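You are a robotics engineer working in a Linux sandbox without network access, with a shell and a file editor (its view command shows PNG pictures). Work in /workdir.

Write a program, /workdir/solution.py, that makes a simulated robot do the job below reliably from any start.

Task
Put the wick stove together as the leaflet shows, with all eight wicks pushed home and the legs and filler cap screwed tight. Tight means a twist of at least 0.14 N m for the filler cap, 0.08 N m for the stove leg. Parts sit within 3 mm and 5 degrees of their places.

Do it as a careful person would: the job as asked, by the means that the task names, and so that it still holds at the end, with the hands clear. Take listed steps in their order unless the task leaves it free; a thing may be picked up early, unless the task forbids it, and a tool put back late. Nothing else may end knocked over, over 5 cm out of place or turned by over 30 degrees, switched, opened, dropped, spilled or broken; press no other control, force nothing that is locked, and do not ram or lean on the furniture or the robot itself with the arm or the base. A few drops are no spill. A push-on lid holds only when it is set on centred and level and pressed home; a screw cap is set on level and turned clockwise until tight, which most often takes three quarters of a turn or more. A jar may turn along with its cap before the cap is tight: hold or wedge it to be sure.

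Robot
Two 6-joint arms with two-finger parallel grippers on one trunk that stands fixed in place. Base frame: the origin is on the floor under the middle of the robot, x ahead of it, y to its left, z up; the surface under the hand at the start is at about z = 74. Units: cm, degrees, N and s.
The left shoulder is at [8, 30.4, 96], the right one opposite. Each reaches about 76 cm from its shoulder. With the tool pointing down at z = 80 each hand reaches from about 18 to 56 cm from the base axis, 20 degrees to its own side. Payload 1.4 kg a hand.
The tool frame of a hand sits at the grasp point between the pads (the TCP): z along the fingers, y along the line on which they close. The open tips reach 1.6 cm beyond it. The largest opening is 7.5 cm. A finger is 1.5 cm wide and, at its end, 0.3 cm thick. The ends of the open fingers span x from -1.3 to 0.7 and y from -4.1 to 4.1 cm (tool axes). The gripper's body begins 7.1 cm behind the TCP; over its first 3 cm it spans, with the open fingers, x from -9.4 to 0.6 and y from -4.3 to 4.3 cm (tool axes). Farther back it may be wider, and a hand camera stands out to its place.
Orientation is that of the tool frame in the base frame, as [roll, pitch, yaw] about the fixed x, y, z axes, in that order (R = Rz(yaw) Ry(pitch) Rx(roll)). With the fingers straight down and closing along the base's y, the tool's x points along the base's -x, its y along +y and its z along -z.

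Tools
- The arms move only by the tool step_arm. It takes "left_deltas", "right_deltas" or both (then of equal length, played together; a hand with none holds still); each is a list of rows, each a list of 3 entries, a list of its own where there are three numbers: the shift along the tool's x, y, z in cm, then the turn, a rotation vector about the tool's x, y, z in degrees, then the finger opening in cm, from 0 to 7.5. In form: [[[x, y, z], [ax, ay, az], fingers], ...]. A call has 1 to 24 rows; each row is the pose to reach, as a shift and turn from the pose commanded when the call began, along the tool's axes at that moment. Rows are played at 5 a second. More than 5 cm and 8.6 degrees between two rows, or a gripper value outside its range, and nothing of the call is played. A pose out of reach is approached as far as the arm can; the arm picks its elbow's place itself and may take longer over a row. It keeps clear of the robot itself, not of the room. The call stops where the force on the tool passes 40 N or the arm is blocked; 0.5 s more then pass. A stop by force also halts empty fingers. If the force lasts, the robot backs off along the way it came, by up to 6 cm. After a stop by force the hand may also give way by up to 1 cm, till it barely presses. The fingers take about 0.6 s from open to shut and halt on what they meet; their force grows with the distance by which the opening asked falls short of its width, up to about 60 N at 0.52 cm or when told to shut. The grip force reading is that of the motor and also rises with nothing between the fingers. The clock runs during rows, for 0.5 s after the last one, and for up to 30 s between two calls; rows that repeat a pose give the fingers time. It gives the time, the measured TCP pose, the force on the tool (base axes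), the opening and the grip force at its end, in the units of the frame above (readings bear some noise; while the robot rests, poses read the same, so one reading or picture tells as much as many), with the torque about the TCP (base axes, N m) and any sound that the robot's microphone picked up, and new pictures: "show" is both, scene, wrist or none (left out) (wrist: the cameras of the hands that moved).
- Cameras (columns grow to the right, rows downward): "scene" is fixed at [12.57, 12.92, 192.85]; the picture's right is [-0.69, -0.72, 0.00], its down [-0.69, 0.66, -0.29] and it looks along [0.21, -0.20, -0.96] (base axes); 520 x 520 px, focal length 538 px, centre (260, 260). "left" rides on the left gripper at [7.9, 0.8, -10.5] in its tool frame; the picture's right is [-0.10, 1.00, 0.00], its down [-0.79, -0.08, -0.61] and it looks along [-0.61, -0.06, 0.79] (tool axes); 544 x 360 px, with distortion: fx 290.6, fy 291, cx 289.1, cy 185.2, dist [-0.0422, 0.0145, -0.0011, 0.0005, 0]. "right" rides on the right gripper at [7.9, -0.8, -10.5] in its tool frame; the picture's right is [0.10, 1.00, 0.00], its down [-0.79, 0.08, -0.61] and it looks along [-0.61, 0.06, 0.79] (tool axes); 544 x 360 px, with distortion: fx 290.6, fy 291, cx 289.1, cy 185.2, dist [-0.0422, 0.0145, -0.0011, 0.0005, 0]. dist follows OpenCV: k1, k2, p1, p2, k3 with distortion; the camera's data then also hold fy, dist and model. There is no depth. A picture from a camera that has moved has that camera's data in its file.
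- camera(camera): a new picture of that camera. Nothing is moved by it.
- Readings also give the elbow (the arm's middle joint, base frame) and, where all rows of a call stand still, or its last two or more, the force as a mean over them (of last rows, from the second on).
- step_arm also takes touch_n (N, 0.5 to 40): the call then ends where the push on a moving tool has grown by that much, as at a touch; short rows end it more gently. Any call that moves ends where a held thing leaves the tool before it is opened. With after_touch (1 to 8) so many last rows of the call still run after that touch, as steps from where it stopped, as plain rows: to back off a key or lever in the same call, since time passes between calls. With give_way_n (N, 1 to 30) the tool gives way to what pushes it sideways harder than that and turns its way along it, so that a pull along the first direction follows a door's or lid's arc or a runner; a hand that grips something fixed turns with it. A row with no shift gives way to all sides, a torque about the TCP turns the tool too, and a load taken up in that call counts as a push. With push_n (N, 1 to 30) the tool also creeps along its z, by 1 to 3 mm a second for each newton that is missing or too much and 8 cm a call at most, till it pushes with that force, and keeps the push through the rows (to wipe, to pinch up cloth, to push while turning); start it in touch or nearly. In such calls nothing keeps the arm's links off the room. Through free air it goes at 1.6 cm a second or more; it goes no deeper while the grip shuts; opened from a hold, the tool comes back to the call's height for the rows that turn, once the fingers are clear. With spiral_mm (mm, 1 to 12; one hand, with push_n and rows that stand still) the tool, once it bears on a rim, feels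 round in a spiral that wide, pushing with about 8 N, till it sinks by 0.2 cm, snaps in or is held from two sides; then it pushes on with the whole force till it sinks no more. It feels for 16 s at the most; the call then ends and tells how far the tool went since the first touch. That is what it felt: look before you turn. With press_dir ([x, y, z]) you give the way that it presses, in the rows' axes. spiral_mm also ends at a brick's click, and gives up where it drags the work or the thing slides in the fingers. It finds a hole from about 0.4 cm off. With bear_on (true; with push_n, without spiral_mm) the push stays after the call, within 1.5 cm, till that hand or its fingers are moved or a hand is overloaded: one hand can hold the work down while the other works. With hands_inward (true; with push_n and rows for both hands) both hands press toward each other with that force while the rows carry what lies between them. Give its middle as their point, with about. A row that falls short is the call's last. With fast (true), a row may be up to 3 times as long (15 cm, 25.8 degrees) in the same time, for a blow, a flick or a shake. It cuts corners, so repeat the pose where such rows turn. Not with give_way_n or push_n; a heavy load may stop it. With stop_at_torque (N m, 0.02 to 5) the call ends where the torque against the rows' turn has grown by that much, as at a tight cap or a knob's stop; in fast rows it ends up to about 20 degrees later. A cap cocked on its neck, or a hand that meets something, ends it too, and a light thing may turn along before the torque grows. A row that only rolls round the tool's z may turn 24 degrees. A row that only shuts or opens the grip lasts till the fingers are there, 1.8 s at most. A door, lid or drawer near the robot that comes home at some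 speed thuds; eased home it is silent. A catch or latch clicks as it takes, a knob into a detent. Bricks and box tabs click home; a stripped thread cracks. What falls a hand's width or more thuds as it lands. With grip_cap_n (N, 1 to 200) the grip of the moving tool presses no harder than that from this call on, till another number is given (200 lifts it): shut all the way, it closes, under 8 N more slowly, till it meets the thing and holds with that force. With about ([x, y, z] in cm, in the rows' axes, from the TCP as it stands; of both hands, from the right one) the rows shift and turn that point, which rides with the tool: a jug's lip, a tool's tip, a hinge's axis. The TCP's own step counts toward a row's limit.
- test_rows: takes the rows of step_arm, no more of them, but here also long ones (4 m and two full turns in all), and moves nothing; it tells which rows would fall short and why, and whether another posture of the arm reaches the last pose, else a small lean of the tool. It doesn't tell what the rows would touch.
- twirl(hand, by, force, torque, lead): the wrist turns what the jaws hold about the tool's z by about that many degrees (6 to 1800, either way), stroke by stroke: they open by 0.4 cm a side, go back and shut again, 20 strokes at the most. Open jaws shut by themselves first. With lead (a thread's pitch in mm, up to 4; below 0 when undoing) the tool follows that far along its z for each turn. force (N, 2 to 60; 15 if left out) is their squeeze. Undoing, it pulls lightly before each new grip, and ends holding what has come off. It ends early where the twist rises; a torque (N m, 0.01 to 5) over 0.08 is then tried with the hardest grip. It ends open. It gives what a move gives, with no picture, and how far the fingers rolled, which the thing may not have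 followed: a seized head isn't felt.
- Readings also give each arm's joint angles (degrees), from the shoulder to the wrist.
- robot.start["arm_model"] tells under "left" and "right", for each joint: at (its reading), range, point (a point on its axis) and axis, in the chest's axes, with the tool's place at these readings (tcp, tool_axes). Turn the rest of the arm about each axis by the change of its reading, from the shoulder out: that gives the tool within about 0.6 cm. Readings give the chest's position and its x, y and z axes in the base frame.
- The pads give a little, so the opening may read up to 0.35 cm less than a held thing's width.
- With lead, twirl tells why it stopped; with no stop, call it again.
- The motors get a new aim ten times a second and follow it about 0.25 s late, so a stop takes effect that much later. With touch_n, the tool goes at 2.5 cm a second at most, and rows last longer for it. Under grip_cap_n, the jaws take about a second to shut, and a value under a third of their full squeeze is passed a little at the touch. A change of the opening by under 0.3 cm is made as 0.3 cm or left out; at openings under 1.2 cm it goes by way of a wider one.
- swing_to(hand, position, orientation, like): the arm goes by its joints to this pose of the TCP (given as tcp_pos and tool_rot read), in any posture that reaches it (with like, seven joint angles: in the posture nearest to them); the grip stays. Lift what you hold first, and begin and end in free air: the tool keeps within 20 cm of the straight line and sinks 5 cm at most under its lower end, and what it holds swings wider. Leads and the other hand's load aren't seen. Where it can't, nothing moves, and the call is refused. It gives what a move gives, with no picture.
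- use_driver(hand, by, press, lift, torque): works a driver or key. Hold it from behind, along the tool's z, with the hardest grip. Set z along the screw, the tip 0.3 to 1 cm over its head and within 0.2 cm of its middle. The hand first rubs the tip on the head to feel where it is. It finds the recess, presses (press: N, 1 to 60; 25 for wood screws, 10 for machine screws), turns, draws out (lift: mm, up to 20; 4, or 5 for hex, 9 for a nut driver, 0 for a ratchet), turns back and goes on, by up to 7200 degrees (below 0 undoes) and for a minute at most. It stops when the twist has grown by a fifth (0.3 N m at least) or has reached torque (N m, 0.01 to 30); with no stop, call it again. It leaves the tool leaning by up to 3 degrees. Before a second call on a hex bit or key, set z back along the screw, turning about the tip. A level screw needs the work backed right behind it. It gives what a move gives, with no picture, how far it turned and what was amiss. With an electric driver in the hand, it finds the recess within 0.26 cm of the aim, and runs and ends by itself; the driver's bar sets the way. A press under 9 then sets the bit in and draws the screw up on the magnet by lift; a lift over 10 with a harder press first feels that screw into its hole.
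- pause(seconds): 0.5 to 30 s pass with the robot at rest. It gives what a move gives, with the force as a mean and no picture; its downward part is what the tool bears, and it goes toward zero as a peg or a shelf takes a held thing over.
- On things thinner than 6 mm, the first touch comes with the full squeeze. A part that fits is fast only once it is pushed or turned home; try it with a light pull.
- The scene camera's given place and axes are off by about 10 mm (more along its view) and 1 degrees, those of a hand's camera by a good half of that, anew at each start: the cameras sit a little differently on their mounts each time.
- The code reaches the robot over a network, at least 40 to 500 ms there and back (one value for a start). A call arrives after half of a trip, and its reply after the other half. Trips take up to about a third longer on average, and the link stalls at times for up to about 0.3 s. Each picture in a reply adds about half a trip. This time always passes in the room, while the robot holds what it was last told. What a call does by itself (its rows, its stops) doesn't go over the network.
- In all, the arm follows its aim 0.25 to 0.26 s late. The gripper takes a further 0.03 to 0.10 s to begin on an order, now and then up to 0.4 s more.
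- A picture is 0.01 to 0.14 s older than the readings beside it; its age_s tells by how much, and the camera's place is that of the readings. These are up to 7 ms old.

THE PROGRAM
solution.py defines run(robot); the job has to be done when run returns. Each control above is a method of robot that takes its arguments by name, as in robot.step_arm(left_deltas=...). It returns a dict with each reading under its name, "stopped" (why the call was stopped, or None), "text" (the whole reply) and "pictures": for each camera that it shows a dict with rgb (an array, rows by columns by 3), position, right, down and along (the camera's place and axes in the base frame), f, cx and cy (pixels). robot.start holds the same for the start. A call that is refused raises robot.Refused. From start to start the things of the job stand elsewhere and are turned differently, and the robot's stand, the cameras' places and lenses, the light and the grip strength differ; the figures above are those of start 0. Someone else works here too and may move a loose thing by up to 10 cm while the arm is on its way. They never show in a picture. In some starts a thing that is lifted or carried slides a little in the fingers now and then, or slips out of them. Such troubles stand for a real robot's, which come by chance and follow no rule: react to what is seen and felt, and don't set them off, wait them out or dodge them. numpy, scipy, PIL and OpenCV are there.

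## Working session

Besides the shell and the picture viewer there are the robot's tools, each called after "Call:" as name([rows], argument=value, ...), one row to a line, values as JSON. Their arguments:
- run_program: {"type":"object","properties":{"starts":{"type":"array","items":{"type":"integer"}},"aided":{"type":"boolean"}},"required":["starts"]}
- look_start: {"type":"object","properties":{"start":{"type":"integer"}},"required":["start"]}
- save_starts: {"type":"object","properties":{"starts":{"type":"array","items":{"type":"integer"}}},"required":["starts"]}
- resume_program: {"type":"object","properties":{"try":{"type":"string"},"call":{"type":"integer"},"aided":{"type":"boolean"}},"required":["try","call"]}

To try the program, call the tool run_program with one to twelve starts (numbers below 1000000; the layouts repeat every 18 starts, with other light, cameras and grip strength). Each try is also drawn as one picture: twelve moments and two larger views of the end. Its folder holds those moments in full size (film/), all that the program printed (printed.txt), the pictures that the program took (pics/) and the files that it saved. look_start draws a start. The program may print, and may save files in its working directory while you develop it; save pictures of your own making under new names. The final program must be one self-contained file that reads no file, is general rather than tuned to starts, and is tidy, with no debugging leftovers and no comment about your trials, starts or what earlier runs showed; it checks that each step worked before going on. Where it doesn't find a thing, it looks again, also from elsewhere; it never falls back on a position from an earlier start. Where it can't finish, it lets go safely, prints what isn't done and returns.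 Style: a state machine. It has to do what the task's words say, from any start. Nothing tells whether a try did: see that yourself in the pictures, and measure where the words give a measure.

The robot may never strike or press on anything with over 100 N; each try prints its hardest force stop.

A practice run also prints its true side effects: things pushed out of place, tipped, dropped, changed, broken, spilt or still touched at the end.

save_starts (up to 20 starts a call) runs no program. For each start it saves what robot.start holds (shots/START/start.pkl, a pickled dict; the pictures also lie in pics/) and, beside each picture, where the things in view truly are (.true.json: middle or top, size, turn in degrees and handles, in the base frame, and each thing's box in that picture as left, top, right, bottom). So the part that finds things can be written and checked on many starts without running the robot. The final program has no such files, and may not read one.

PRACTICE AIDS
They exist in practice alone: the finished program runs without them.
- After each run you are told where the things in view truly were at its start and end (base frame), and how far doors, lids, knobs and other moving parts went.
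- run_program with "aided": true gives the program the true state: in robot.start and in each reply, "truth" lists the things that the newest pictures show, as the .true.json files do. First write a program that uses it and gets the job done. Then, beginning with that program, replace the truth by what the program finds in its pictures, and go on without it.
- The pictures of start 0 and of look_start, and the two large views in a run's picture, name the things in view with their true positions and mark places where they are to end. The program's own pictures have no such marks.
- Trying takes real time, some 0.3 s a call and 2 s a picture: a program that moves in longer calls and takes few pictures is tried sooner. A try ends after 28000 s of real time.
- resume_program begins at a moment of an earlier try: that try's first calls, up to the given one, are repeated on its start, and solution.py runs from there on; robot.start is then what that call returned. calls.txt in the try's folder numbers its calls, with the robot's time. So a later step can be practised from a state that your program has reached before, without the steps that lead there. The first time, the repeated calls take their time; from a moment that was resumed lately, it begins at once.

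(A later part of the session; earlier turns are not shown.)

```bash
cd /workdir && cat src/25_parts.py src/30_hands.py
```

```text
# ---------------------------------------------------------------------------------------------
# The gripper and the parts. A part's frame lies in the middle of its foot, z up.
# ---------------------------------------------------------------------------------------------

# Cross-sections of a finger: front (x, z), back (x, z), and its inner and outer face's y.
FINGER_SECTIONS = [((0.53, 1.63), (-0.77, 1.46), 0.0, 0.28), ((0.54, -1.05), (-3.1, -1.14), 0.09, 0.75),
                   ((0.54, -4.92), (-5.77, -4.13), 0.33, 2.36), ((0.54, -6.0), (-8.2, -5.9), 0.42, 2.43)]
FINGER_SHAPES = {
    side: Shape(0.2).loft([[(xf, side * inner, zf), (xf, side * outer, zf),
                            (xb, side * (inner + 0.1), zb), (xb, side * inner, zb)]
                           for (xf, zf), (xb, zb), inner, outer in FINGER_SECTIONS], FINGER)
    for side in (-1, 1)}
WIDEST = 7.5
PALM = Shape().box((-9.4, -7, -14), (0.9, 7, -5.6), FINGER)


def gripper_bodies(tool, opening):
    fingers = [Body(shape, tool @ pose((0, side * opening / 2, 0))) for side, shape in FINGER_SHAPES.items()]
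    return fingers + [Body(PALM, tool)]


TUBES = [polar(3.36, 22.5 + 45 * k, 10.0) for k in range(8)]
STUDS = [polar(8.6, 120 * k, 6.8) for k in range(3)]
NECK = np.array([-7.92, 0.0, 6.67])
TANK_TOP = 5.62
WICK_FOOT, RING_FOOT = 2.0, 18.42
SLOTS = [pose(polar(8.41, 60 + 120 * k), rot_z(60 + 120 * k)) for k in range(3)]


def plain_tank_shape():
    shape = Shape(0.35).turned([(10.07, 0.54), (9.92, 5.26), (9.35, TANK_TOP), (0, TANK_TOP)], GREEN)
    return shape.turned([(5.28, TANK_TOP), (5.28, 6.25), (5.05, 6.4), (3.95, 6.4), (3.95, 7.5),
                         (2.3, 7.5), (2.3, 8.41), (0, 8.41)], STEEL)


def tank_shape():
    shape = plain_tank_shape()
    for x, y, z in TUBES:
        shape.turned([(0.57, 7.5), (0.57, z), (0.37, z)], BRASS, (x, y))
        shape.turned([(0.37, z), (0, z)], HOLE, (x, y))
    shape.turned([(1.05, TANK_TOP), (1.05, NECK[2]), (0.78, NECK[2])], BRASS, NECK)
    shape.turned([(0.78, NECK[2]), (0, NECK[2])], HOLE, NECK)
    for x, y, z in STUDS:
        shape.turned([(0.32, TANK_TOP), (0.32, z), (0, z)], STEEL, (x, y))
    return shape


def sleeve_shape(foot, wall, mouth, height):
    return Shape().turned([(foot, 0.1), (wall, 0.45), (wall, height - 0.35), (mouth, height)], SHEET, inner=INSIDE)


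def distant_sleeve_shape(radius, height):
    shape = Shape().turned([(radius - 0.1, 0), (radius - 0.1, height)], MESH, creased=False)
    shape.creases = shape.circle(radius - 0.05, 0)
    return shape.bead(radius, height)


def leg_shape():
    shape = Shape(0.25).turned([(0.7, 0), (0.7, 10.5), (0.8, 10.5), (0.8, 13)], STEEL)
    return shape.turned([(0.8, 13), (0.22, 13)], LIP).turned([(0.22, 13), (0.22, 14), (0, 14)], BORE)


def plain_ring_shape():
    return Shape(0.4).turned([(6.03, 0), (10.4, 0), (10.4, 0.33), (6.33, 0.33), (6.33, 1.6),
                              (6.03, 1.6), (6.03, 0)], IRON)


def ring_shape():
    shape = plain_ring_shape()
    for stud, slot in zip(STUDS, SLOTS):
        shape.turned([(0.35, 0.34), (0, 0.34)], BORE, stud)
        shape.box((-1.85, -0.76, 0.33), (1.82, 0.76, 1.19), IRON, slot)
        shape.face(apply(slot, [(1.56 * x, 0.49 * y, 1.2) for x, y in ((-1, -1), (1, -1), (1, 1), (-1, 1))]), HOLE)
    return shape


def rest_shape():
    half = [(1.5, 1.48), (2.2, 2.45), (2.2, 3.03)]
    profile = half + [(-x, z) for x, z in half[::-1]] + [(-1.5, 0), (1.5, 0)]
    return Shape(0.25).loft([[(x, y, z) for x, z in profile] for y in (-0.42, 0.42)], CAST)


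class Solid:
    """Upright tubes (x, y, inner radius, outer radius, foot, top) and boxes (low, high)."""

    def __init__(self, tubes=(), boxes=()):
        self.tubes = np.array(tubes, float).reshape(-1, 6)
        self.boxes = np.array(boxes, float).reshape(-1, 2, 3)
        corners = [(np.hypot(x, y) + outer, 0, z) for x, y, _, outer, *ends in self.tubes for z in ends]
        self.extent = norm(np.array(corners + list(np.abs(self.boxes).max(1)))).max()

    def distance(self, P):
        beyond = []
        for x, y, inner, outer, foot, top in self.tubes:
            r = np.hypot(P[:, 0] - x, P[:, 1] - y)
            wall = np.maximum(r - outer, inner - r) if inner else r - outer
            beyond.append(np.stack([wall, np.maximum(foot - P[:, 2], P[:, 2] - top)], 1))
        beyond += [np.maximum(low - P, P - high) for low, high in self.boxes]
        return np.min([norm(np.maximum(d, 0)) + np.minimum(d.max(1), 0) for d in beyond], 0)

    def surface(self):
        """Points all over the outside."""
        points = []
        for x, y, _, outer, foot, top in self.tubes:
            angles = np.linspace(0, 360, int(np.clip(4 * outer, 4, 30)), endpoint=False)
            points += [polar(outer, a, z) + (x, y, 0) for a in angles
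                       for z in np.linspace(foot, top, 2 + int((top - foot) / 2.5))]
        for low, high in self.boxes:
            points += list(itertools.product(*zip(low, high)))
        return np.array(points)


class Grip:
    """A way to hold a part: the tool's pose in the part's frame, and how wide the part is there."""

    def __init__(self, point, depth, yaw, pitch, width, room=1.6, cost=0.0, posture=np.eye(4), skew=0.0):
        """With the part in a posture, the fingers' middle passes through the point, and ends a depth below it.

        With a skew they come in that far turned, and the part turns into line as they close.
        """
        point = apply(posture, point)
        R = tool_rotation(yaw + skew, pitch)
        lowest = max(-(R @ corner)[2] for corner in ((0.53, 0, 1.63), (-0.77, 0, 1.46)))
        spot = min((lowest - depth) / cosd(pitch), 1.1)
        pad = np.array([-0.1 - 0.25 * (1.1 - spot), 0, spot])
        place = np.asarray(point, float) - R @ pad
        place[2] = point[2] - depth + lowest
        self.T, self.width, self.pitch = inverse(posture) @ pose(place, R), width, pitch
        self.opening, self.skew = min(WIDEST, width + room + 2 * abs(sind(skew))), skew
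        self.cost = cost + abs(pitch - 10) / 10 + (skew / 12) ** 2


class Kind:
    """What is known of a sort of part beforehand."""

    def __init__(self, name, shape, solid, grips=(), turns=15, rough_grips=()):
        """The part is alike after each of the turns. Rough grips only serve to get it out of a corner."""
        self.name, self.shape, self.solid, self.grips, self.rough_grips = name, shape, solid, grips, rough_grips
        self.turns = [pose(R=rot_z(a)) for a in range(0, 360, turns)]
        self.round = turns <= 15
        self.hull = solid.surface()
        self.height = self.hull[:, 2].max()
        self.radius = norm(self.hull[:, :2]).max()


class Thing(Body):
    """Something on the table."""

    def __init__(self, kind, T):
        super().__init__(kind.shape, T)
        self.kind, self.fitted, self.lost = kind, False, False

    @property
    def middle(self):
        return apply(self.T, self.kind.height / 2 * UP)


def rod(radius, height, inner=0.0):
    return Solid(tubes=[(0, 0, inner, radius, 0, height)])


def grips_across(z, depth, width, room=1.6):
    return [Grip((0, 0, z), depth, 0, pitch, width, room) for pitch in PITCHES]


def grips_on_wall(radius, z, depth, width, room, places=(90,)):
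    return [Grip(polar(radius, place, z), depth, place + way, pitch, width, room)
            for place in places for way in (-90, 90) for pitch in PITCHES]


def lying(height, middle):
    """The posture of a part on its side, with its axis at a height and its middle over the place."""
    return pose(height * UP, rot_x(90)) @ pose(-middle * UP)


def grips_lying(z, depth, width, room=1.6):
    """Grips near the top of a part that lies on its side, with which it can be set upright."""
    return [Grip((0, 0, z), depth, yaw, pitch, width, room, 3.0, lying(0, 0))
            for yaw, pitch in ((90, 45), (90, 35), (90, 15), (-90, -20), (-90, -10))]


def rough_rest_grips():
    pitches = range(-30, 60, 5)
    faces = [Grip((x, 0, 2.7), 0.4, 0, pitch, 0.85, 1.1, abs(x), skew=skew)
             for x in (-1.2, 0, 1.2) for skew in range(-40, 41, 10) for pitch in pitches]
    ends = [Grip((0, 0, 2.72), 0.4, 90, pitch, 4.4, 1.1, 2.0, skew=skew) for skew in (-12, 0, 12) for pitch in pitches]
    flat = [Grip((0, 0, z), 0.25, yaw, pitch, width, 1.0, 0.0, lying(0, 0)) for pitch in pitches
            for z, yaw, width in ((1.5, 0, 3.03), (2.72, 90, 4.4), (2.72, -90, 4.4), (0.8, 90, 3.0), (0.8, -90, 3.0))]
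    return faces + ends + flat


def wooden(name, low, high, fittings=()):
    return Kind(name, Shape(0.5).box(low, high, WOOD), Solid(boxes=[(low, high), *fittings]), turns=360)


def leaflet_kind(half=21.0, length=33.0, lean=22.0):
    back, top = length * sind(lean), length * cosd(lean)
    shape = Shape(1.0).face([(0, -half, 0), (0, half, 0), (back, half, top), (back, -half, top)], PAPER)
    steps = [((back * k / 6, -half, 0), (2 * back, half, top * (k + 1) / 6)) for k in range(6)]
    return Kind("leaflet", shape, Solid(boxes=steps), turns=360)


PITCHES = range(-20, 61, 10)
LEAFLET = leaflet_kind()
WICK_BOARD = wooden("board of the wicks", (-16.5, -14.5, 0), (16.5, 14.5, 1), [((-5.3, -13.8, 1), (-3.6, -3.2, 2.4))])
RING_BOARD = wooden("board of the ring", (-16.5, -13, 0), (16.5, 13, 1),
                    [((-4.6, y - 0.6, 1), (14.6, y + 0.6, 2.2)) for y in (-4.7, 4.7)])
RACK = wooden("rack", (-1.05, -14, 0), (1.05, 14, 3.5))
UNSEEN = Kind("things not yet seen", None, Solid(boxes=[((-28, -70, 0), (22, 70, 15)), ((15, -30, 0), (35, 30, 31))]))
TANK = Kind("tank", tank_shape(), Solid(
    [(0, 0, 0, 10, 0, TANK_TOP), (0, 0, 0, 5.3, 5, 6.4), (0, 0, 0, 3.95, 6, 10), (*NECK[:2], 0, 1.05, 5, 6.7)]
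    + [(x, y, 0, 0.32, 5, z) for x, y, z in STUDS]), turns=360)
TANK_NECK = Kind("neck", None, rod(1.05, 1.0), grips_across(0.6, 0.4, 2.1))
CAP = Kind("filler cap", Shape(0.2).turned([(1.45, 0), (1.47, 1.38), (1.1, 1.59), (0, 1.6)], BRASS), rod(1.5, 1.6),
           grips_across(0.85, 0.5, 3.0))
WICK = Kind("wick", Shape().turned([(0, 0), (0.28, 0), (0.4, 0.3), (0.4, 10.2), (0.3, 10.4), (0, 10.4)], COTTON),
            rod(0.4, 10.4), grips_across(9.9, 0.4, 0.8, 1.4))
NARROW = Kind("narrow sleeve", sleeve_shape(2.6, 2.56, 2.45, 6.95), rod(2.65, 7.0), grips_across(6.0, 1.0, 5.2))
SPREADER = Kind("flame spreader", Shape(0.2).turned(
    [(2.3, 0), (2.3, 0.62), (2.9, 0.62), (2.9, 0.82), (0.65, 0.82), (0.65, 2.6), (0, 2.6)], BRASS),
    Solid([(0, 0, 0, 2.9, 0, 0.85), (0, 0, 0, 0.65, 0, 2.6)]), grips_across(1.85, 0.7, 1.3))
WIDE = Kind("wide sleeve", sleeve_shape(4.37, 4.29, 4.2, 9.72), rod(4.35, 9.8, 4.15),
            grips_on_wall(4.25, 8.8, 0.9, 0.2, 1.3))
CASING = Kind("casing", Shape(0.4).turned([(5.54, 0.4), (5.54, 12.5)], RED, inner=INSIDE),
              rod(5.6, 12.5, 5.4), grips_on_wall(5.5, 11.5, 0.8, 0.2, 1.3))
LEG = Kind("leg", leg_shape(), Solid([(0, 0, 0, 0.8, 0, 13), (0, 0, 0, 0.22, 13, 14)]),
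           grips_across(12.0, 1.0, 1.55, 1.2))
RING = Kind("top ring", ring_shape(), Solid([(0, 0, 6.03, 10.4, 0, 0.35), (0, 0, 6.03, 6.33, 0, 1.6)] + [
    (*apply(slot, (x, 0, 0))[:2], 0, 0.9, 0, 1.2) for slot in SLOTS for x in (-1, 1)]),
            grips_on_wall(8.2, 0.25, 0.6, 4.37, 1.4, (-25, 0, 25)), turns=120)
REST = Kind("pan rest", rest_shape(), Solid(boxes=[((-1.5, -0.43, 0), (1.5, 0.43, 2)),
                                                   ((-2.2, -0.43, 1.9), (2.2, 0.43, 3.03))]),
            grips_across(2.2, 0.8, 0.85)
            + [Grip((0, 0, 2.72), 0.6, 90, pitch, 4.4, cost=4.0) for pitch in PITCHES]
            + grips_lying(2.72, 0.25, 4.4), 180, rough_rest_grips())

COUNTS = {CASING: 1, WIDE: 1, NARROW: 1, SPREADER: 1, WICK: 8, LEG: 3, RING: 1, CAP: 1, REST: 3}
RACK_ON_BOARD = pose((-14.0, 0.25, 1.0))
RACK_HOLES = [pose((0, 3.5 * (3.5 - k), 0)) for k in range(8)]
LEG_STANDS = [pose((-12.5, y, 1.0)) for y in (9.7, 3.9, -1.9)]


SKETCHES = {
    TANK: [Sketch(plain_tank_shape(), (-6.5, 3.5, TANK_TOP), GREEN, least=0.15)],
    LEAFLET: [Sketch(LEAFLET.shape, (2, 0, 5), None, range(-12, 13, 2), least=0.1)],
    WICK_BOARD: [Sketch(WICK_BOARD.shape, (0, 0, 1), None, (-2, 0, 2), least=0.15)],
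    RING_BOARD: [Sketch(RING_BOARD.shape, (0, 0, 1), None, (-2, 0, 2), least=0.15)],
    CASING: [Sketch(Shape(0.4).turned([(5.5, 0), (5.5, 12.5)], RED), (0, 0, 7), RED, least=0.2)],
    WIDE: [Sketch(distant_sleeve_shape(4.35, 9.8), (0, 0, 7), least=0.27)],
    NARROW: [Sketch(distant_sleeve_shape(2.62, 7.0), (0, 0, 5), least=0.35)],
    SPREADER: [Sketch(SPREADER.shape, (0, 0, 1), BRASS)],
    WICK: [Sketch(Shape().turned([(0.4, 3.8), (0.4, 10.3), (0, 10.4)], COTTON, creased=False), (0, 0, 9), COTTON)],
    LEG: [Sketch(Shape(0.2).turned([(0.8, 12.3), (0.8, 13), (0, 13)], COTTON), (0, 0, 13), COTTON)],
    RING: [Sketch(plain_ring_shape(), (-8.3, 0, 0.3), IRON, posture=pose(1.2 * UP))],
    CAP: [Sketch(CAP.shape, (0, 0, 1), BRASS, least=0.25)],
    REST: [Sketch(REST.shape, (0, 0, 3.03), LIT, range(0, 180, 15), least=0.4),
           Sketch(REST.shape, (0, 0.42, 1.7), LIT, range(0, 360, 20), lying(0.43, 1.7), least=0.4)]}
# ---------------------------------------------------------------------------------------------
# The hands
# ---------------------------------------------------------------------------------------------


class Trouble(Exception):
    """A step did not work out."""


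class Link:
    """The robot, and the newest of its readings."""

    def __init__(self, robot):
        self.robot, self.state = robot, dict(robot.start)

    def call(self, control, **arguments):
        try:
            reply = getattr(self.robot, control)(**arguments)
        except self.robot.Refused as refusal:
            raise Trouble(f"{control} was refused: {refusal}") from refusal
        self.state.update(reply)
        return reply

    def picture(self, camera):
        return self.call("camera", camera=camera)["pictures"][camera]


STIFFNESS = 22.0  # N for each cm by which the aim lies beyond what the tool touches

# An arm's errors: six joint offsets, the sag of three joints, and the tool's shift and turn.
USUAL_ERRORS = np.array([0, 0, 0, 0, 0, 0, 0.3, 0.15, 0.35, 0.1, 0, -0.2, 0, 0, 0], float)
ERROR_SPREAD = np.array([1, 1.2, 0.9, 2, 1.6, 1.6, 0.7, 0.25, 0.25, 0.15, 0.12, 0.15, 0.3, 0.3, 0.3])


def true_pose(side, read, errors):
    """Where the tool is when it reads as given."""
    q = backward(side, read)[0]
    out = norm((np.vstack([arm_points(side, q), read[:3, 3]]) - arm_root(side))[:, :2])
    hand = 0.6 * out[3] + 0.4 * out[4]
    levers = np.array([(out[1] + out[2] + 2 * hand) / 100 - 1,
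                       (0.3 * out[2] + 0.7 * hand - out[1]) / 25 - 1, (hand - out[2]) / 10])
    bent = q + errors[:6] + np.r_[0, errors[6:9] * levers, 0, 0]
    return forward(side, bent) @ inverse(forward(side, q)) @ read @ pose(errors[9:12], from_rotvec(errors[12:]))


TRUNK = Solid([(6, y, 0, 7.2, 80, 99.6) for y in (-30, 30)], [((-15, -43.8, 81.8), (17.2, 43.8, 85.7))])
HAND_CORNERS = np.array([(6.9, 0, -11.8, 2.3), (-4.4, 0, -16.6, 3.6), (0, 0, 0, 3.2)]
                        + [(x, y, -5.7, 1.7) for x in (-1.0, -7.7) for y in (-4.2, 4.2)])


def trunk_gap(T):
    """How far a hand at this pose is from where the robot guards its own trunk."""
    if T[0, 3] > 40:
        return 9.0
    return (TRUNK.distance(apply(T, HAND_CORNERS[:, :3])) - HAND_CORNERS[:, 3]).min()


def line(A, B, step=1.0, turn=4.0):
    """Poses along the straight way from A to B, without A."""
    distance, angle = gap(A, B)
    count = int(max(1, np.ceil(distance / step), np.ceil(angle / turn)))
    return [between(A, B, k / count) for k in range(1, count + 1)]


class Hand:
    """One arm with its gripper and camera. It is steered by true poses, not by readings."""

    def __init__(self, link, side):
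        self.link, self.side = link, side
        self.errors = USUAL_ERRORS.copy()
        self.mount = inverse(self.read) @ stated_camera(link.state["pictures"][side])
        self.aim, self.asked = self.read, WIDEST
        self.load, self.hold, self.held_width = None, None, 0.0

    @property
    def read(self):
        turn = Rotation.from_euler("xyz", self.link.state[self.side + "_tool_rot"], degrees=True)
        return pose(self.link.state[self.side + "_tcp_pos"], turn.as_matrix())

    @property
    def tool(self):
        return true_pose(self.side, self.read, self.errors)

    @property
    def opening(self):
        return self.link.state[self.side + "_opening"]

    @property
    def force(self):
        return np.array(self.link.state[self.side + "_force"])

    def reading_for(self, T):
        read = T
        for _ in range(2):
            read = T @ inverse(true_pose(self.side, read, self.errors)) @ read
        return read

    def joints_for(self, T):
        read = self.reading_for(T)
        q, leeway = backward(self.side, read)
        return q, min(leeway, 4 * trunk_gap(read))

    def pose_for(self, q):
        return true_pose(self.side, forward(self.side, q), self.errors)

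    def shot(self):
        picture, tool = self.link.picture(self.side), self.tool
        shot = Shot(picture, tool @ self.mount, gripper_bodies(tool, self.opening))
        shot.taken = self, self.read, self.opening
        return shot

    def send(self, aims, **options):
        rows = []
        for aim in aims:
            delta = inverse(self.aim) @ aim
            rows.append([delta[:3, 3].tolist(), to_rotvec(delta).tolist(), float(self.asked)])
        if "push_n" in options:
            options["press_dir"] = (-self.aim[2, :3]).tolist()
        reply = self.link.call("step_arm", **{self.side + "_deltas": rows}, **options)
        self.aim = self.read if reply["stopped"] or "spiral_mm" in options or "give_way_n" in options else aims[-1]
        if "push_n" in options and not reply["stopped"]:
            self.aim = raised(self.aim, self.read[2, 3] - self.aim[2, 3] - options["push_n"] / STIFFNESS)
        if self.load:
            self.load.T = self.tool @ self.hold
        return reply["stopped"]

    def follow(self, path, step=4.0, turn=8.0, rest=0, **options):
        """Runs through the poses, at most a step and a turn in a row. Tells why it stopped."""
        fine = [self.aim]
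        for T in path:
            fine += line(fine[-1], self.reading_for(T), step / 4, turn / 4)
        aims = [self.aim]
        for here, ahead in zip(fine[1:], fine[2:]):
            distance, angle = gap(aims[-1], ahead)
            if distance > step or angle > turn:
                aims.append(here)
        aims = aims[1:] + [fine[-1]] * (1 + rest)
        for first in range(0, len(aims), 24):
            stopped = self.send(aims[first:first + 24], **options)
            if stopped:
                return stopped
        return None

    def settle(self, T, size=0.25, step=2.0):
        """Shakes the joints' friction off with a level wiggle that dies away on the pose."""
        aim, way = self.reading_for(T), polar(size, bearing(self.side, T[:3, 3]) + 40)
        approach = line(self.aim, aim, step)[:-1]
        return self.send(approach + [shifted(aim, share * way) for share in (1, -0.8, 0.55, -0.3, 0.1, 0)])

    def glide(self, path, step=4.0, within=0.3):
        """Runs through free air and comes to rest on the last pose."""
        stopped = self.follow(path, step, rest=1)
        for attempt in range(3):
            self.check_load()
            distance, angle = gap(self.tool, path[-1])
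            if not stopped and distance < within and angle < 6 * within:
                return
            if attempt or distance > 1:
                self.aim = self.read
            if stopped or distance > 3 or angle > 8:
                raise Trouble(f"the {self.side} arm was held up")
            stopped = self.settle(path[-1])

    def grip(self, opening, **options):
        self.asked = float(np.clip(opening, 0, WIDEST))
        self.send([self.aim], **options)
        return self.opening

    def check_load(self):
        if self.load and self.opening < 0.5 * self.held_width:
            thing, self.load = self.load, None
            thing.lost = True
            raise Trouble(f"the {thing.kind.name} slipped out of the fingers")

    def find_mount(self, shots):
        """Finds how the camera sits on the gripper, from the open fingers in its pictures."""
        views = [shot.from_pose(self.mount, ()) for shot in shots]
        *fingers, palm = gripper_bodies(np.eye(4), WIDEST)
        outcome = match(views, fingers, [0.45, 0.45, 0.45, 0.4, 0.4, 0.4], 0.8, 8, pose(self.mount[:3, 3]),
                        others=[palm], jump=24, reaches=(10, 6, 4, 3, 2, 2))
        if outcome.good(0.6):
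            self.mount = inverse(outcome.motion) @ self.mount
        return outcome.good(0.6)


def reposed(shot):
    """A shot, with its camera placed by what is now known of the arm."""
    hand, read, opening = shot.taken
    tool = true_pose(hand.side, read, hand.errors)
    return shot.from_pose(tool @ hand.mount, gripper_bodies(tool, opening))


def calibrate(hands, sightings, tank):
    """Finds the arms' errors and the tank's pose from (hand, reading, tank in its camera)."""
    def unpack(x):
        errors = dict(zip(hands, USUAL_ERRORS + x[3:].reshape(2, -1) * ERROR_SPREAD))
        return tank @ pose((x[0], x[1], 0), rot_z(x[2])), errors

    def misfit(x):
        T, errors = unpack(x)
        parts = [x[:3] / (3, 3, 6), x[3:]]
        for hand, read, seen in sightings:
            off = inverse(raised(T, 8)) @ true_pose(hand.side, read, errors[hand]) @ hand.mount @ seen
            parts += [apply(off, 8 * UP) / 0.15, to_rotvec(off) / 0.3]
        return np.concatenate(parts)

    start = np.zeros(3 + 2 * len(USUAL_ERRORS))
    T, errors = unpack(least_squares(misfit, start, loss="soft_l1", f_scale=2, max_nfev=12, ftol=1e-3).x)
    for hand in hands:
        hand.errors = errors[hand]
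    return T
```

```bash
cd /workdir && cat src/35_room.py src/40_looking.py
```

```text
# ---------------------------------------------------------------------------------------------
# Keeping clear of things
# ---------------------------------------------------------------------------------------------


def beads(a, b, radius, count, last_radius=None):
    """A row of balls (x, y, z, radius)."""
    return np.linspace([*a, radius], [*b, radius if last_radius is None else last_radius], count)


def finger_balls():
    """Balls that fill the finger on the side of +y, with its pad at y = 0."""
    balls = []
    for z, back, thick in [(1.45, -0.75, 0.3), (1.0, -1.2, 0.38), (0.4, -1.75, 0.5), (-0.3, -2.35, 0.62),
                           (-1.1, -3.1, 0.75), (-2.1, -4.0, 1.15), (-3.3, -5.1, 1.65), (-4.9, -7.6, 2.3)]:
        r = thick / 2
        balls.append(beads((0.55 - r, r, z), (back + r, r, z), r, int(min(5, (0.55 - back) / thick))))
    return np.vstack(balls)


FINGER_BALLS = finger_balls()
PALM_BALLS = np.vstack(
    [beads((x, -3.8, -7.6), (x, 3.8, -7.6), 1.7, 5) for x in (-0.6, -3.1, -5.6, -8.0)]
    + [beads((-4.4, 0, -10), (-4.4, 0, -16.6), 3.5, 4, 4.0), beads((0, 0, -12), (7, 0, -11.6), 1.0, 5),
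       beads((8.5, -0.7, -11.3), (8.5, 0.7, -11.3), 2.0, 2)])


def arm_balls(side, tool, opening):
    """Balls that fill the fingers, the hand and the forearm, in that order."""
    finger = FINGER_BALLS + (0, opening / 2, 0, 0)
    balls = np.vstack([finger, finger * (1, -1, 1, 1), PALM_BALLS])
    balls[:, :3] = apply(tool, balls[:, :3])
    q = backward(side, tool)[0]
    _, elbow, knuckle, wrist = arm_points(side, q)
    motor = wrist + 6.5 * rot_z(MIRROR[side] * q[0]) @ rot_y(q[1] + q[2] + q[3] - 180)[:, 0]
    return np.vstack([balls, beads(wrist, motor, 4.0, 3), beads(knuckle, elbow, 4.8, 7)])


class Room:
    """All that stands on the table, as far as it is known, and the two hands."""

    def __init__(self, hands):
        self.hands, self.things = hands, []
        self.chance = np.random.default_rng(0)

    def other(self, hand):
        return next(h for h in self.hands if h is not hand)

    def standing(self, without=()):
        held = [h.load for h in self.hands]
        return [t for t in self.things if t not in held and t not in without]

    def distance(self, points, things, limit=5.0):
        """From each of the points to the nearest of the things or the table, up to a limit."""
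        least = np.minimum(points[:, 2] - TABLE, limit)
        for thing in things:
            near = np.flatnonzero(norm(points - thing.place) < thing.kind.solid.extent + limit)
            if len(near):
                distances = thing.kind.solid.distance(apply(inverse(thing.T), points[near]))
                least[near] = np.minimum(least[near], distances)
        return least

    def clearance(self, hand, tools, opening, without=(), load=None, other_arm=True):
        """The least gap round an arm at the tool poses; load holds points carried by the tool.

        The hand and forearm need a wider berth than the fingers, so their gaps count for less.
        """
        balls = np.stack([arm_balls(hand.side, T, opening) for T in tools])
        balls[:, 2 * len(FINGER_BALLS):, 3] += 0.6
        if load is not None:
            carried = np.stack([np.c_[apply(T, load), np.zeros(len(load))] for T in tools])
            balls = np.concatenate([carried, balls], 1)
        points, radii = balls[..., :3].reshape(-1, 3), balls[..., 3].ravel()
        least = (self.distance(points, self.standing(without), 9.0) - radii).min()
        least = min(least, *(trunk_gap(T) for T in tools))
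        if other_arm:
            other = self.other(hand)
            least = min(least, arms_apart(balls, arm_balls(other.side, other.tool, other.opening)) - 2.0)
        return least

    def route(self, hand, goal, berth=1.5):
        """Tool poses that lead through free air to the goal, or None."""
        load = None if hand.load is None else apply(hand.hold, hand.load.kind.hull)
        opening = max(hand.opening, hand.asked)
        ends = [hand.tool, goal]
        tight = [self.clearance(hand, [T], opening, load=load) for T in ends]

        def free(path):
            for T in path[::2]:
                need = min([berth] + [c - 0.15 + 0.2 * gap(T, E)[0] for c, E in zip(tight, ends)])
                if self.clearance(hand, [T], opening, load=load) < need:
                    return False
            return True

        for vias in self.detours(hand, *ends):
            stops = [hand.joints_for(T) for T in [ends[0], *vias, goal]]
            if all(leeway > 1 for _, leeway in stops[1:-1]):
                path = [hand.pose_for(q) for (a, _), (b, _) in zip(stops, stops[1:])
                        for q in np.linspace(a, b, 2 + int(np.abs((b - a) * (1, 1, 1, 0.6, 0.4, 0.3)).max()))]
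                if free(path):
                    return path[:-1] + [goal]
        return None

    def detours(self, hand, start, goal):
        """Ways round, from the plainest on: each a list of poses to pass through."""
        def lifted(T, height, inward):
            for extra in range(0, 20, 3):
                back = polar(-inward - extra, bearing(hand.side, T[:3, 3]), max(0, height - T[2, 3]))
                if backward(hand.side, shifted(T, back))[1] > 6:
                    break
            return shifted(T, back)

        yield []
        lowest, highest = sorted([start[2, 3], goal[2, 3]])
        for inward in (0, 8):
            for height in np.arange(lowest + 3, max(highest, 108) + 4, 4):
                yield [lifted(start, height, inward), lifted(goal, height, inward)]
        for _ in range(40):
            yield [shifted(T, self.chance.uniform((-12, -12, 0), (6, 12, 18))) for T in (start, goal)]

    def travel(self, hand, goal, within=0.3, path=None):
        path = path or self.route(hand, goal)
        if path is None:
            raise Trouble(f"the {hand.side} hand has no free way")
        hand.glide(path, 3.0 if hand.load else 4.0, within)


def arms_apart(A, B):
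    A, B = A.reshape(-1, 4), B.reshape(-1, 4)
    A, B = A[A[:, 3] > 0.3], B[B[:, 3] > 0.3]
    return (cdist(A[:, :3], B[:, :3]) - A[:, 3:] - B[:, 3]).min()
# ---------------------------------------------------------------------------------------------
# Finding and measuring things
# ---------------------------------------------------------------------------------------------

NEARLY_SHUT = 1.3
FLAT = 0.01  # the spread of what a level surface settles


def strain(hand, T):
    """How awkward a tool pose is for an arm; infinite where it is out of reach."""
    q, leeway = hand.joints_for(T)
    if leeway < 3:
        return np.inf
    return max(0, 15 - leeway) / 4 + max(0, q[0] - 50) / 5 + (q[5] / 60) ** 2 + ((q[4] - 90) / 35) ** 2


def view_pose(hand, point, distance, yaw, pitch, aside=24.0):
    """The tool pose from which the camera sees the point in front of the fingertips."""
    R = tool_rotation(yaw, pitch)
    return pose(point - R @ (hand.mount[:3, 3] + distance * np.array([-sind(aside), 0, cosd(aside)])), R)


def facing(T):
    """The direction, in plan, in which a tool looks."""
    return heading(T[:3, 2] - T[:3, 0])


def levelled(T):
    return pose((T[0, 3], T[1, 3], TABLE), rot_z(heading(T[:3, 0])))


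class Looker(Room):
    """The room, with the means to find out what is in it."""

    def __init__(self, link):
        super().__init__([Hand(link, "left"), Hand(link, "right")])
        self.tank, self.boards, self.blanks = None, [], []

    def loose(self, kind):
        return [t for t in self.things if t.kind is kind and not t.fitted]

    def missing(self, kind):
        return COUNTS[kind] - sum(t.kind is kind for t in self.things)

    def nearest_hand(self, point):
        return min(self.hands, key=lambda hand: norm(arm_root(hand.side) - point))

    def level(self, points):
        """The height of the table or the board under each of the points."""
        inside = np.reshape(points, (-1, 3)) * (1, 1, 0) + (0, 0, TABLE + 0.5)
        on_board = np.zeros(len(inside), bool)
        for board in self.boards:
            on_board |= board.kind.solid.distance(apply(inverse(board.T), inside)) < 0
        return np.where(on_board, BOARD, TABLE).reshape(np.shape(points)[:-1])

    def ground(self, middle, before, behind, aside):
        """A grid of places on the table and the boards."""
        front = min([board.place[0] - 20.5 for board in self.boards], default=0)
        places = grid((max(front, middle[0] - before), middle[1] - aside), (middle[0] + behind, middle[1] + aside))
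        places[..., 2] = self.level(places)
        return places

    def hulls(self):
        return [apply(t.T, t.kind.hull) for t in self.things if t.shape and t.kind not in (RACK, WICK_BOARD, RING_BOARD)]

    def scenery(self, hand, without=()):
        """What may hide something from a hand's camera."""
        other = self.other(hand)
        things = [t for t in self.things if t.shape and t not in without]
        return things + gripper_bodies(other.tool, other.opening)

    # Where to look from

    def park(self, hand):
        side = -MIRROR[hand.side]
        goal = pose((22, side * 52, 103), tool_rotation(side * 45, 10))
        if gap(hand.tool, goal)[0] > 3:
            self.travel(hand, goal, 1.0)

    def hidden(self, hand, T, points, without=()):
        """The share of the points that a hand's camera would not see from the tool pose."""
        eye = apply(T, hand.mount[:3, 3])
        bodies = self.scenery(hand, without) + gripper_bodies(T, WIDEST)
        return np.mean(cast_all(bodies, eye, unit(points - eye))[0] < norm(points - eye) - 0.8)

    def viewpoints(self, hand, points, without, distance, slant, cost):
        """Free tool poses from which the points are in sight, best first."""
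        middle, options = points.mean(0), []
        for far, yaw, pitch in itertools.product((0, 4, 9, 15), range(-90, 91, 18), range(0, 61, 10)):
            T = view_pose(hand, middle, distance + far, bearing(hand.side, middle) + yaw, pitch)
            price = strain(hand, T) + far / 4 + ((pitch + 24 - slant) / 15) ** 2
            if price < np.inf:
                options.append((price + cost(T), len(options), T, False))
        heapq.heapify(options)
        while options and options[0][0] < np.inf:
            price, index, T, checked = heapq.heappop(options)
            if checked:
                yield T
            elif self.clearance(hand, [T], WIDEST) > 2.0:
                heapq.heappush(options, (price + 15 * self.hidden(hand, T, points, without), index, T, True))

    def go_to_any(self, hand, poses, tries=6):
        for T in itertools.islice(poses, tries):
            path = self.route(hand, T)
            if path is not None:
                return hand.glide(path, within=0.8)
        raise Trouble(f"the {hand.side} hand finds no place to look from")

    def sweep(self, hand, places, count):
        """Takes pictures, each from where most is in sight of the places seen least so far."""
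        self.park(self.other(hand))
        hand.grip(NEARLY_SHUT)
        stride = max(1, min(places.shape[:2]) // 14)
        points = np.vstack([places[::stride, ::stride] + z * UP for z in (1, 9)])
        model, hulls, views = hand.shot(), self.hulls(), []
        model.beside_fingers()
        for target in self.chance.choice(points.reshape(-1, 3), 900):
            distance, turn, pitch = self.chance.uniform((24, -100, -15), (50, 100, 35))
            T = view_pose(hand, target, distance, bearing(hand.side, target) + turn, pitch)
            if len(views) < 200 and strain(hand, T) < 4 and self.clearance(hand, [T], NEARLY_SHUT) > 2.5:
                view = model.from_pose(T @ hand.mount)
                views.append((T, view.sight(points, view.uncovered(hulls))))
        chosen, seen, shots = [], 0.0, []
        while views and len(chosen) < count:
            T, sight = max(views, key=lambda view: (view[1] * np.exp(-1.2 * seen)).sum())
            views = [view for view in views if gap(view[0] @ hand.mount, T @ hand.mount)[0] > 8]
            chosen.append(T)
            seen = seen + sight
        while chosen:
            T = chosen.pop(int(np.argmin([np.dot(gap(hand.tool, T), (1, 0.4)) for T in chosen])))
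            path = self.route(hand, T)
            if path is not None:
                hand.glide(path, within=0.8)
                shots.append(hand.shot())
        return shots

    # What the pictures show

    def spot(self, kind, shots, places, count=1):
        """Adds up to so many things of a kind that the shots show at the places."""
        sketches = [(sketch, T) for sketch in SKETCHES[kind] for T in sketch.postures]
        scores = np.vstack([s.evidence(shots, places, self.hulls()) - s.least for s in SKETCHES[kind]])
        best, found = scores.max(0), []
        for other, place in self.blanks:
            best[(norm(places - place) < 2) & (other is kind)] -= 0.1
        while len(found) < count and best.max() > 0:
            index = np.unravel_index(best.argmax(), best.shape)
            sketch, posture = sketches[scores[:, index[0], index[1]].argmax()]
            thing = Thing(kind, shifted(posture, places[index]))
            best[norm((places - places[index])[..., :2]) < 2.4] = 0
            rivals = [t for t in self.things if t.kind in COUNTS or t is self.tank]
            if kind not in COUNTS or self.distance(thing.middle[None] + UP, rivals)[0] > 0.3:
                self.measure(thing, sketch, shots)
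                self.things.append(thing)
                found.append(thing)
        return found

    def freedom(self, thing, shift, rise, turn):
        """How far a thing may be from its believed pose, by the way in which it rests."""
        foot = apply(thing.T, thing.kind.hull)
        foot = foot[foot[:, 2] < foot[:, 2].min() + 0.7]
        rim = thing.middle + (foot - thing.middle) * (1 + 0.5 / thing.kind.radius)
        leaning = thing.kind in COUNTS and thing.kind is not RING and np.ptp(self.level(rim)) > 0
        rise, lean = (0.5, turn) if leaning or 3 < tilt(thing.T) < 80 else (rise, 0.3)
        return np.array([shift, shift, rise, lean, lean, FLAT if thing.kind.round and tilt(thing.T) < 45 else turn])

    def measure(self, thing, sketch, shots):
        """Fits a thing that was just spotted to the shots that show it best."""
        marks, hulls = apply(thing.T, thing.kind.hull)[None], self.hulls()
        shots = sorted(shots, key=lambda shot: -shot.sight(marks, shot.uncovered(hulls)).mean())
        shots = shots[:3 if thing.kind in COUNTS else 6]
        others = [t for t in self.things if t.shape]
        if thing.kind in (TANK, RING):
            body = Body(sketch.shape, thing.T)
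            match(shots, [body], [0.7, 0.7, 0.5, 2, 2, FLAT], others=others, jump=8)
            trials = [Body(thing.shape, body.T @ pose(R=rot_z(a))) for a in range(0, 360 // len(thing.kind.turns), 10)]
            marks = [fit(shots[:1], [trial], [0.3, 0.3, 0.3, 1, 1, 6], others, reaches=(6, 4, 2)) for trial in trials]
            thing.T = trials[int(np.argmax([mark.agreement for mark in marks]))].T
        return match(shots, [thing], self.freedom(thing, 0.6, 0.02, 8), 0.7, 3, pose(thing.middle), others=others, jump=6)

    def search(self, kind, middle):
        """Looks for a missing thing: round the middle, then all over the table."""
        hand = self.nearest_hand(middle)
        wide = self.ground(self.tank.place, 30, 28, 62)
        halves = {h: np.array_split(wide, 2, 1)[h.side == "left"] for h in self.hands}
        for hand, places, views in ((hand, self.ground(middle, 13, 13, 13), 3), (hand, halves[hand], 6),
                                    (self.other(hand), halves[self.other(hand)], 6)):
            if self.spot(kind, self.sweep(hand, places, views), places, self.missing(kind)):
                return
        raise Trouble(f"no {kind.name} is to be found")

    # The first survey

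    def find_tank(self):
        middle = np.array([46.0, 8.0, TABLE])
        self.things = [Thing(UNSEEN, pose(middle - (7, 0, 0)))]
        for hand, aside in itertools.product(self.hands, (20, 35)):
            for shot in self.sweep(hand, self.ground(middle, 14, 16, aside), 2):
                for tank in self.spot(TANK, [shot], self.ground(middle, 22, 24, aside + 10)):
                    if match([shot], [tank], [1, 1, 1, 3, 3, 3], frame=pose(tank.middle), jump=10).good(0.65, 100):
                        tank.T, tank.fitted = levelled(about(shot.eye, turn_onto(tank.T[:3, 2], UP)) @ tank.T), True
                        self.tank, self.things = tank, [tank, Thing(UNSEEN, pose(tank.place))]
                        return
                    self.things.remove(tank)
        raise Trouble("no tank is to be found")

    def circle_tank(self, hand):
        """Pictures of the tank from several sides."""
        self.park(self.other(hand))
        hand.asked, points, shots = WIDEST, apply(self.tank.T, TUBES + STUDS), []
        for turn, slant, distance in ((-45, 35, 24), (-30, 60, 24), (0, 35, 28), (30, 60, 24), (45, 35, 24)):
            yaw = bearing(hand.side, self.tank.place) - MIRROR[hand.side] * turn
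            self.go_to_any(hand, self.viewpoints(hand, points, [self.tank], distance, slant,
                                                 lambda T: (wrap(facing(T) - yaw) / 15) ** 2))
            shots.append(hand.shot())
        return shots

    def measure_arms(self, shots):
        """Calibrates both arms on the shots that show the tank."""
        sightings = []
        for shot in map(reposed, shots):
            body = Body(TANK.shape, self.tank.T)
            if shot.shows(shot.project(self.tank.middle), 20) and match(
                    [shot], [body], [1, 1, 1, 3, 3, 3], 0.75, 6, raised(body.T, 8), jump=60,
                    reaches=(8, 5, 3.5, 2.5, 2, 2)).good(0.68, 150):
                sightings.append((*shot.taken[:2], inverse(shot.T) @ body.T))
        if any(sum(hand is seer for seer, _, _ in sightings) < 3 for hand in self.hands):
            raise Trouble("the tank is not seen well enough to calibrate the arms")
        self.tank.T = calibrate(self.hands, sightings, self.tank.T)

    def survey(self):
        """Finds the tank, calibrates the arms, and finds all that stands on the table."""
        self.boards, shots = [], []
        self.find_tank()
        for hand in self.hands:
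            shots += self.circle_tank(hand)
            if not hand.find_mount(shots[-5:]):
                raise Trouble(f"the {hand.side} camera does not show its fingers")
            shots += self.sweep(hand, self.ground(self.tank.place - (0, 24 * MIRROR[hand.side], 0), 22, 20, 28), 6)
        self.measure_arms(shots)
        self.take_stock([reposed(shot) for shot in shots])

    def take_stock(self, shots):
        centre, unseen = self.tank.place, self.things.pop()
        for kind, x, y in ((RING_BOARD, 0, 27), (WICK_BOARD, 0, -29), (LEAFLET, 21, 0)):
            found = self.spot(kind, shots, grid(centre + (x - 12, y - 12, 0), centre + (x + 12, y + 12, 0)))
            if not found:
                self.things.append(unseen)
                raise Trouble(f"the {kind.name} is not to be found")
            found[0].T = levelled(found[0].T)
            self.boards += found * (kind is not LEAFLET)
        rack = Thing(RACK, self.boards[1].T @ RACK_ON_BOARD)
        self.things += [rack] + [Thing(WICK, rack.T @ hole) for hole in RACK_HOLES]
        self.things += [Thing(LEG, self.boards[0].T @ stand) for stand in LEG_STANDS]
        places = self.ground(centre, 30, 26, 56)
        for attempt in range(3):
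            for kind in filter(self.missing, COUNTS):
                self.spot(kind, shots, places, self.missing(kind))
            if attempt == 2 or not any(self.missing(kind) for kind in COUNTS if kind is not REST):
                return
            self.things.append(unseen)
            for hand, half in zip(self.hands, np.array_split(places, 2, 1)[::-1]):
                shots += self.sweep(hand, half, 3)
            self.things.remove(unseen)

    # The stove as a landmark

    def anchored(self, hand, loose=1.0):
        """A picture whose camera pose is set right by the stove, and whether enough of that showed."""
        shot, stove = hand.shot(), [t for t in self.things if t.fitted and t.kind is not WICK]
        marks, turn = [t for t in stove if t.kind is RING] or [t for t in stove if t.kind in (TANK, CAP, LEG)], 0.6
        if len(Edges(shot, marks[:1], self.scenery(hand, marks[:1]))) < 60:
            marks, turn = stove, 0.2
        spread = loose * np.array([0.4, 0.4, 0.4, turn, turn, 1.3 * turn])
        outcome = match([shot], [Body(t.shape, t.T) for t in marks], spread, 0.66, 3, pose(marks[0].middle + 3 * UP),
                        others=self.scenery(hand, marks), jump=int(10 * loose))
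        if outcome.good(0.5, 25):
            shot.T = inverse(outcome.motion) @ shot.T
        return shot, outcome.good(0.5, 25)

    def move_stove(self, T):
        motion = levelled(T) @ inverse(self.tank.T)
        for thing in self.things:
            if thing.fitted:
                thing.T = motion @ thing.T

    def follow_stove(self, hand):
        """Notes how far the stove has been pushed about, as a hand's camera sees it."""
        shot, anchored = self.anchored(hand, 2.0)
        if not anchored:
            return self.find_stove(hand)
        self.move_stove(hand.tool @ hand.mount @ inverse(shot.T) @ self.tank.T)

    def find_stove(self, hand):
        """Looks for the stove when it may have been moved or turned far."""
        stove = [t for t in self.things if t.fitted]
        hand.asked, points = WIDEST, apply(self.tank.T, TUBES + STUDS)
        for distance, slant in ((30, 45), (40, 35)):
            self.go_to_any(hand, self.viewpoints(hand, points, stove, distance, slant, lambda T: 0.0))
            shot, bodies = hand.shot(), [Body(t.shape, t.T) for t in stove]
            for spread in ([2, 2, 0.2, 0.3, 0.3, 10], [8, 8, 0.2, 0.3, 0.3, 30]):
                outcome = match([shot], bodies, spread, 0.66, 25, pose(self.tank.middle),
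                                others=self.scenery(hand, stove), jump=40, reaches=(8, 5, 3.5, 2.5, 2, 2))
                if outcome.good(0.62, 100):
                    return self.move_stove(outcome.motion @ self.tank.T)
                bodies = [Body(t.shape, t.T) for t in stove]
        raise Trouble("the stove is not where it was")
```

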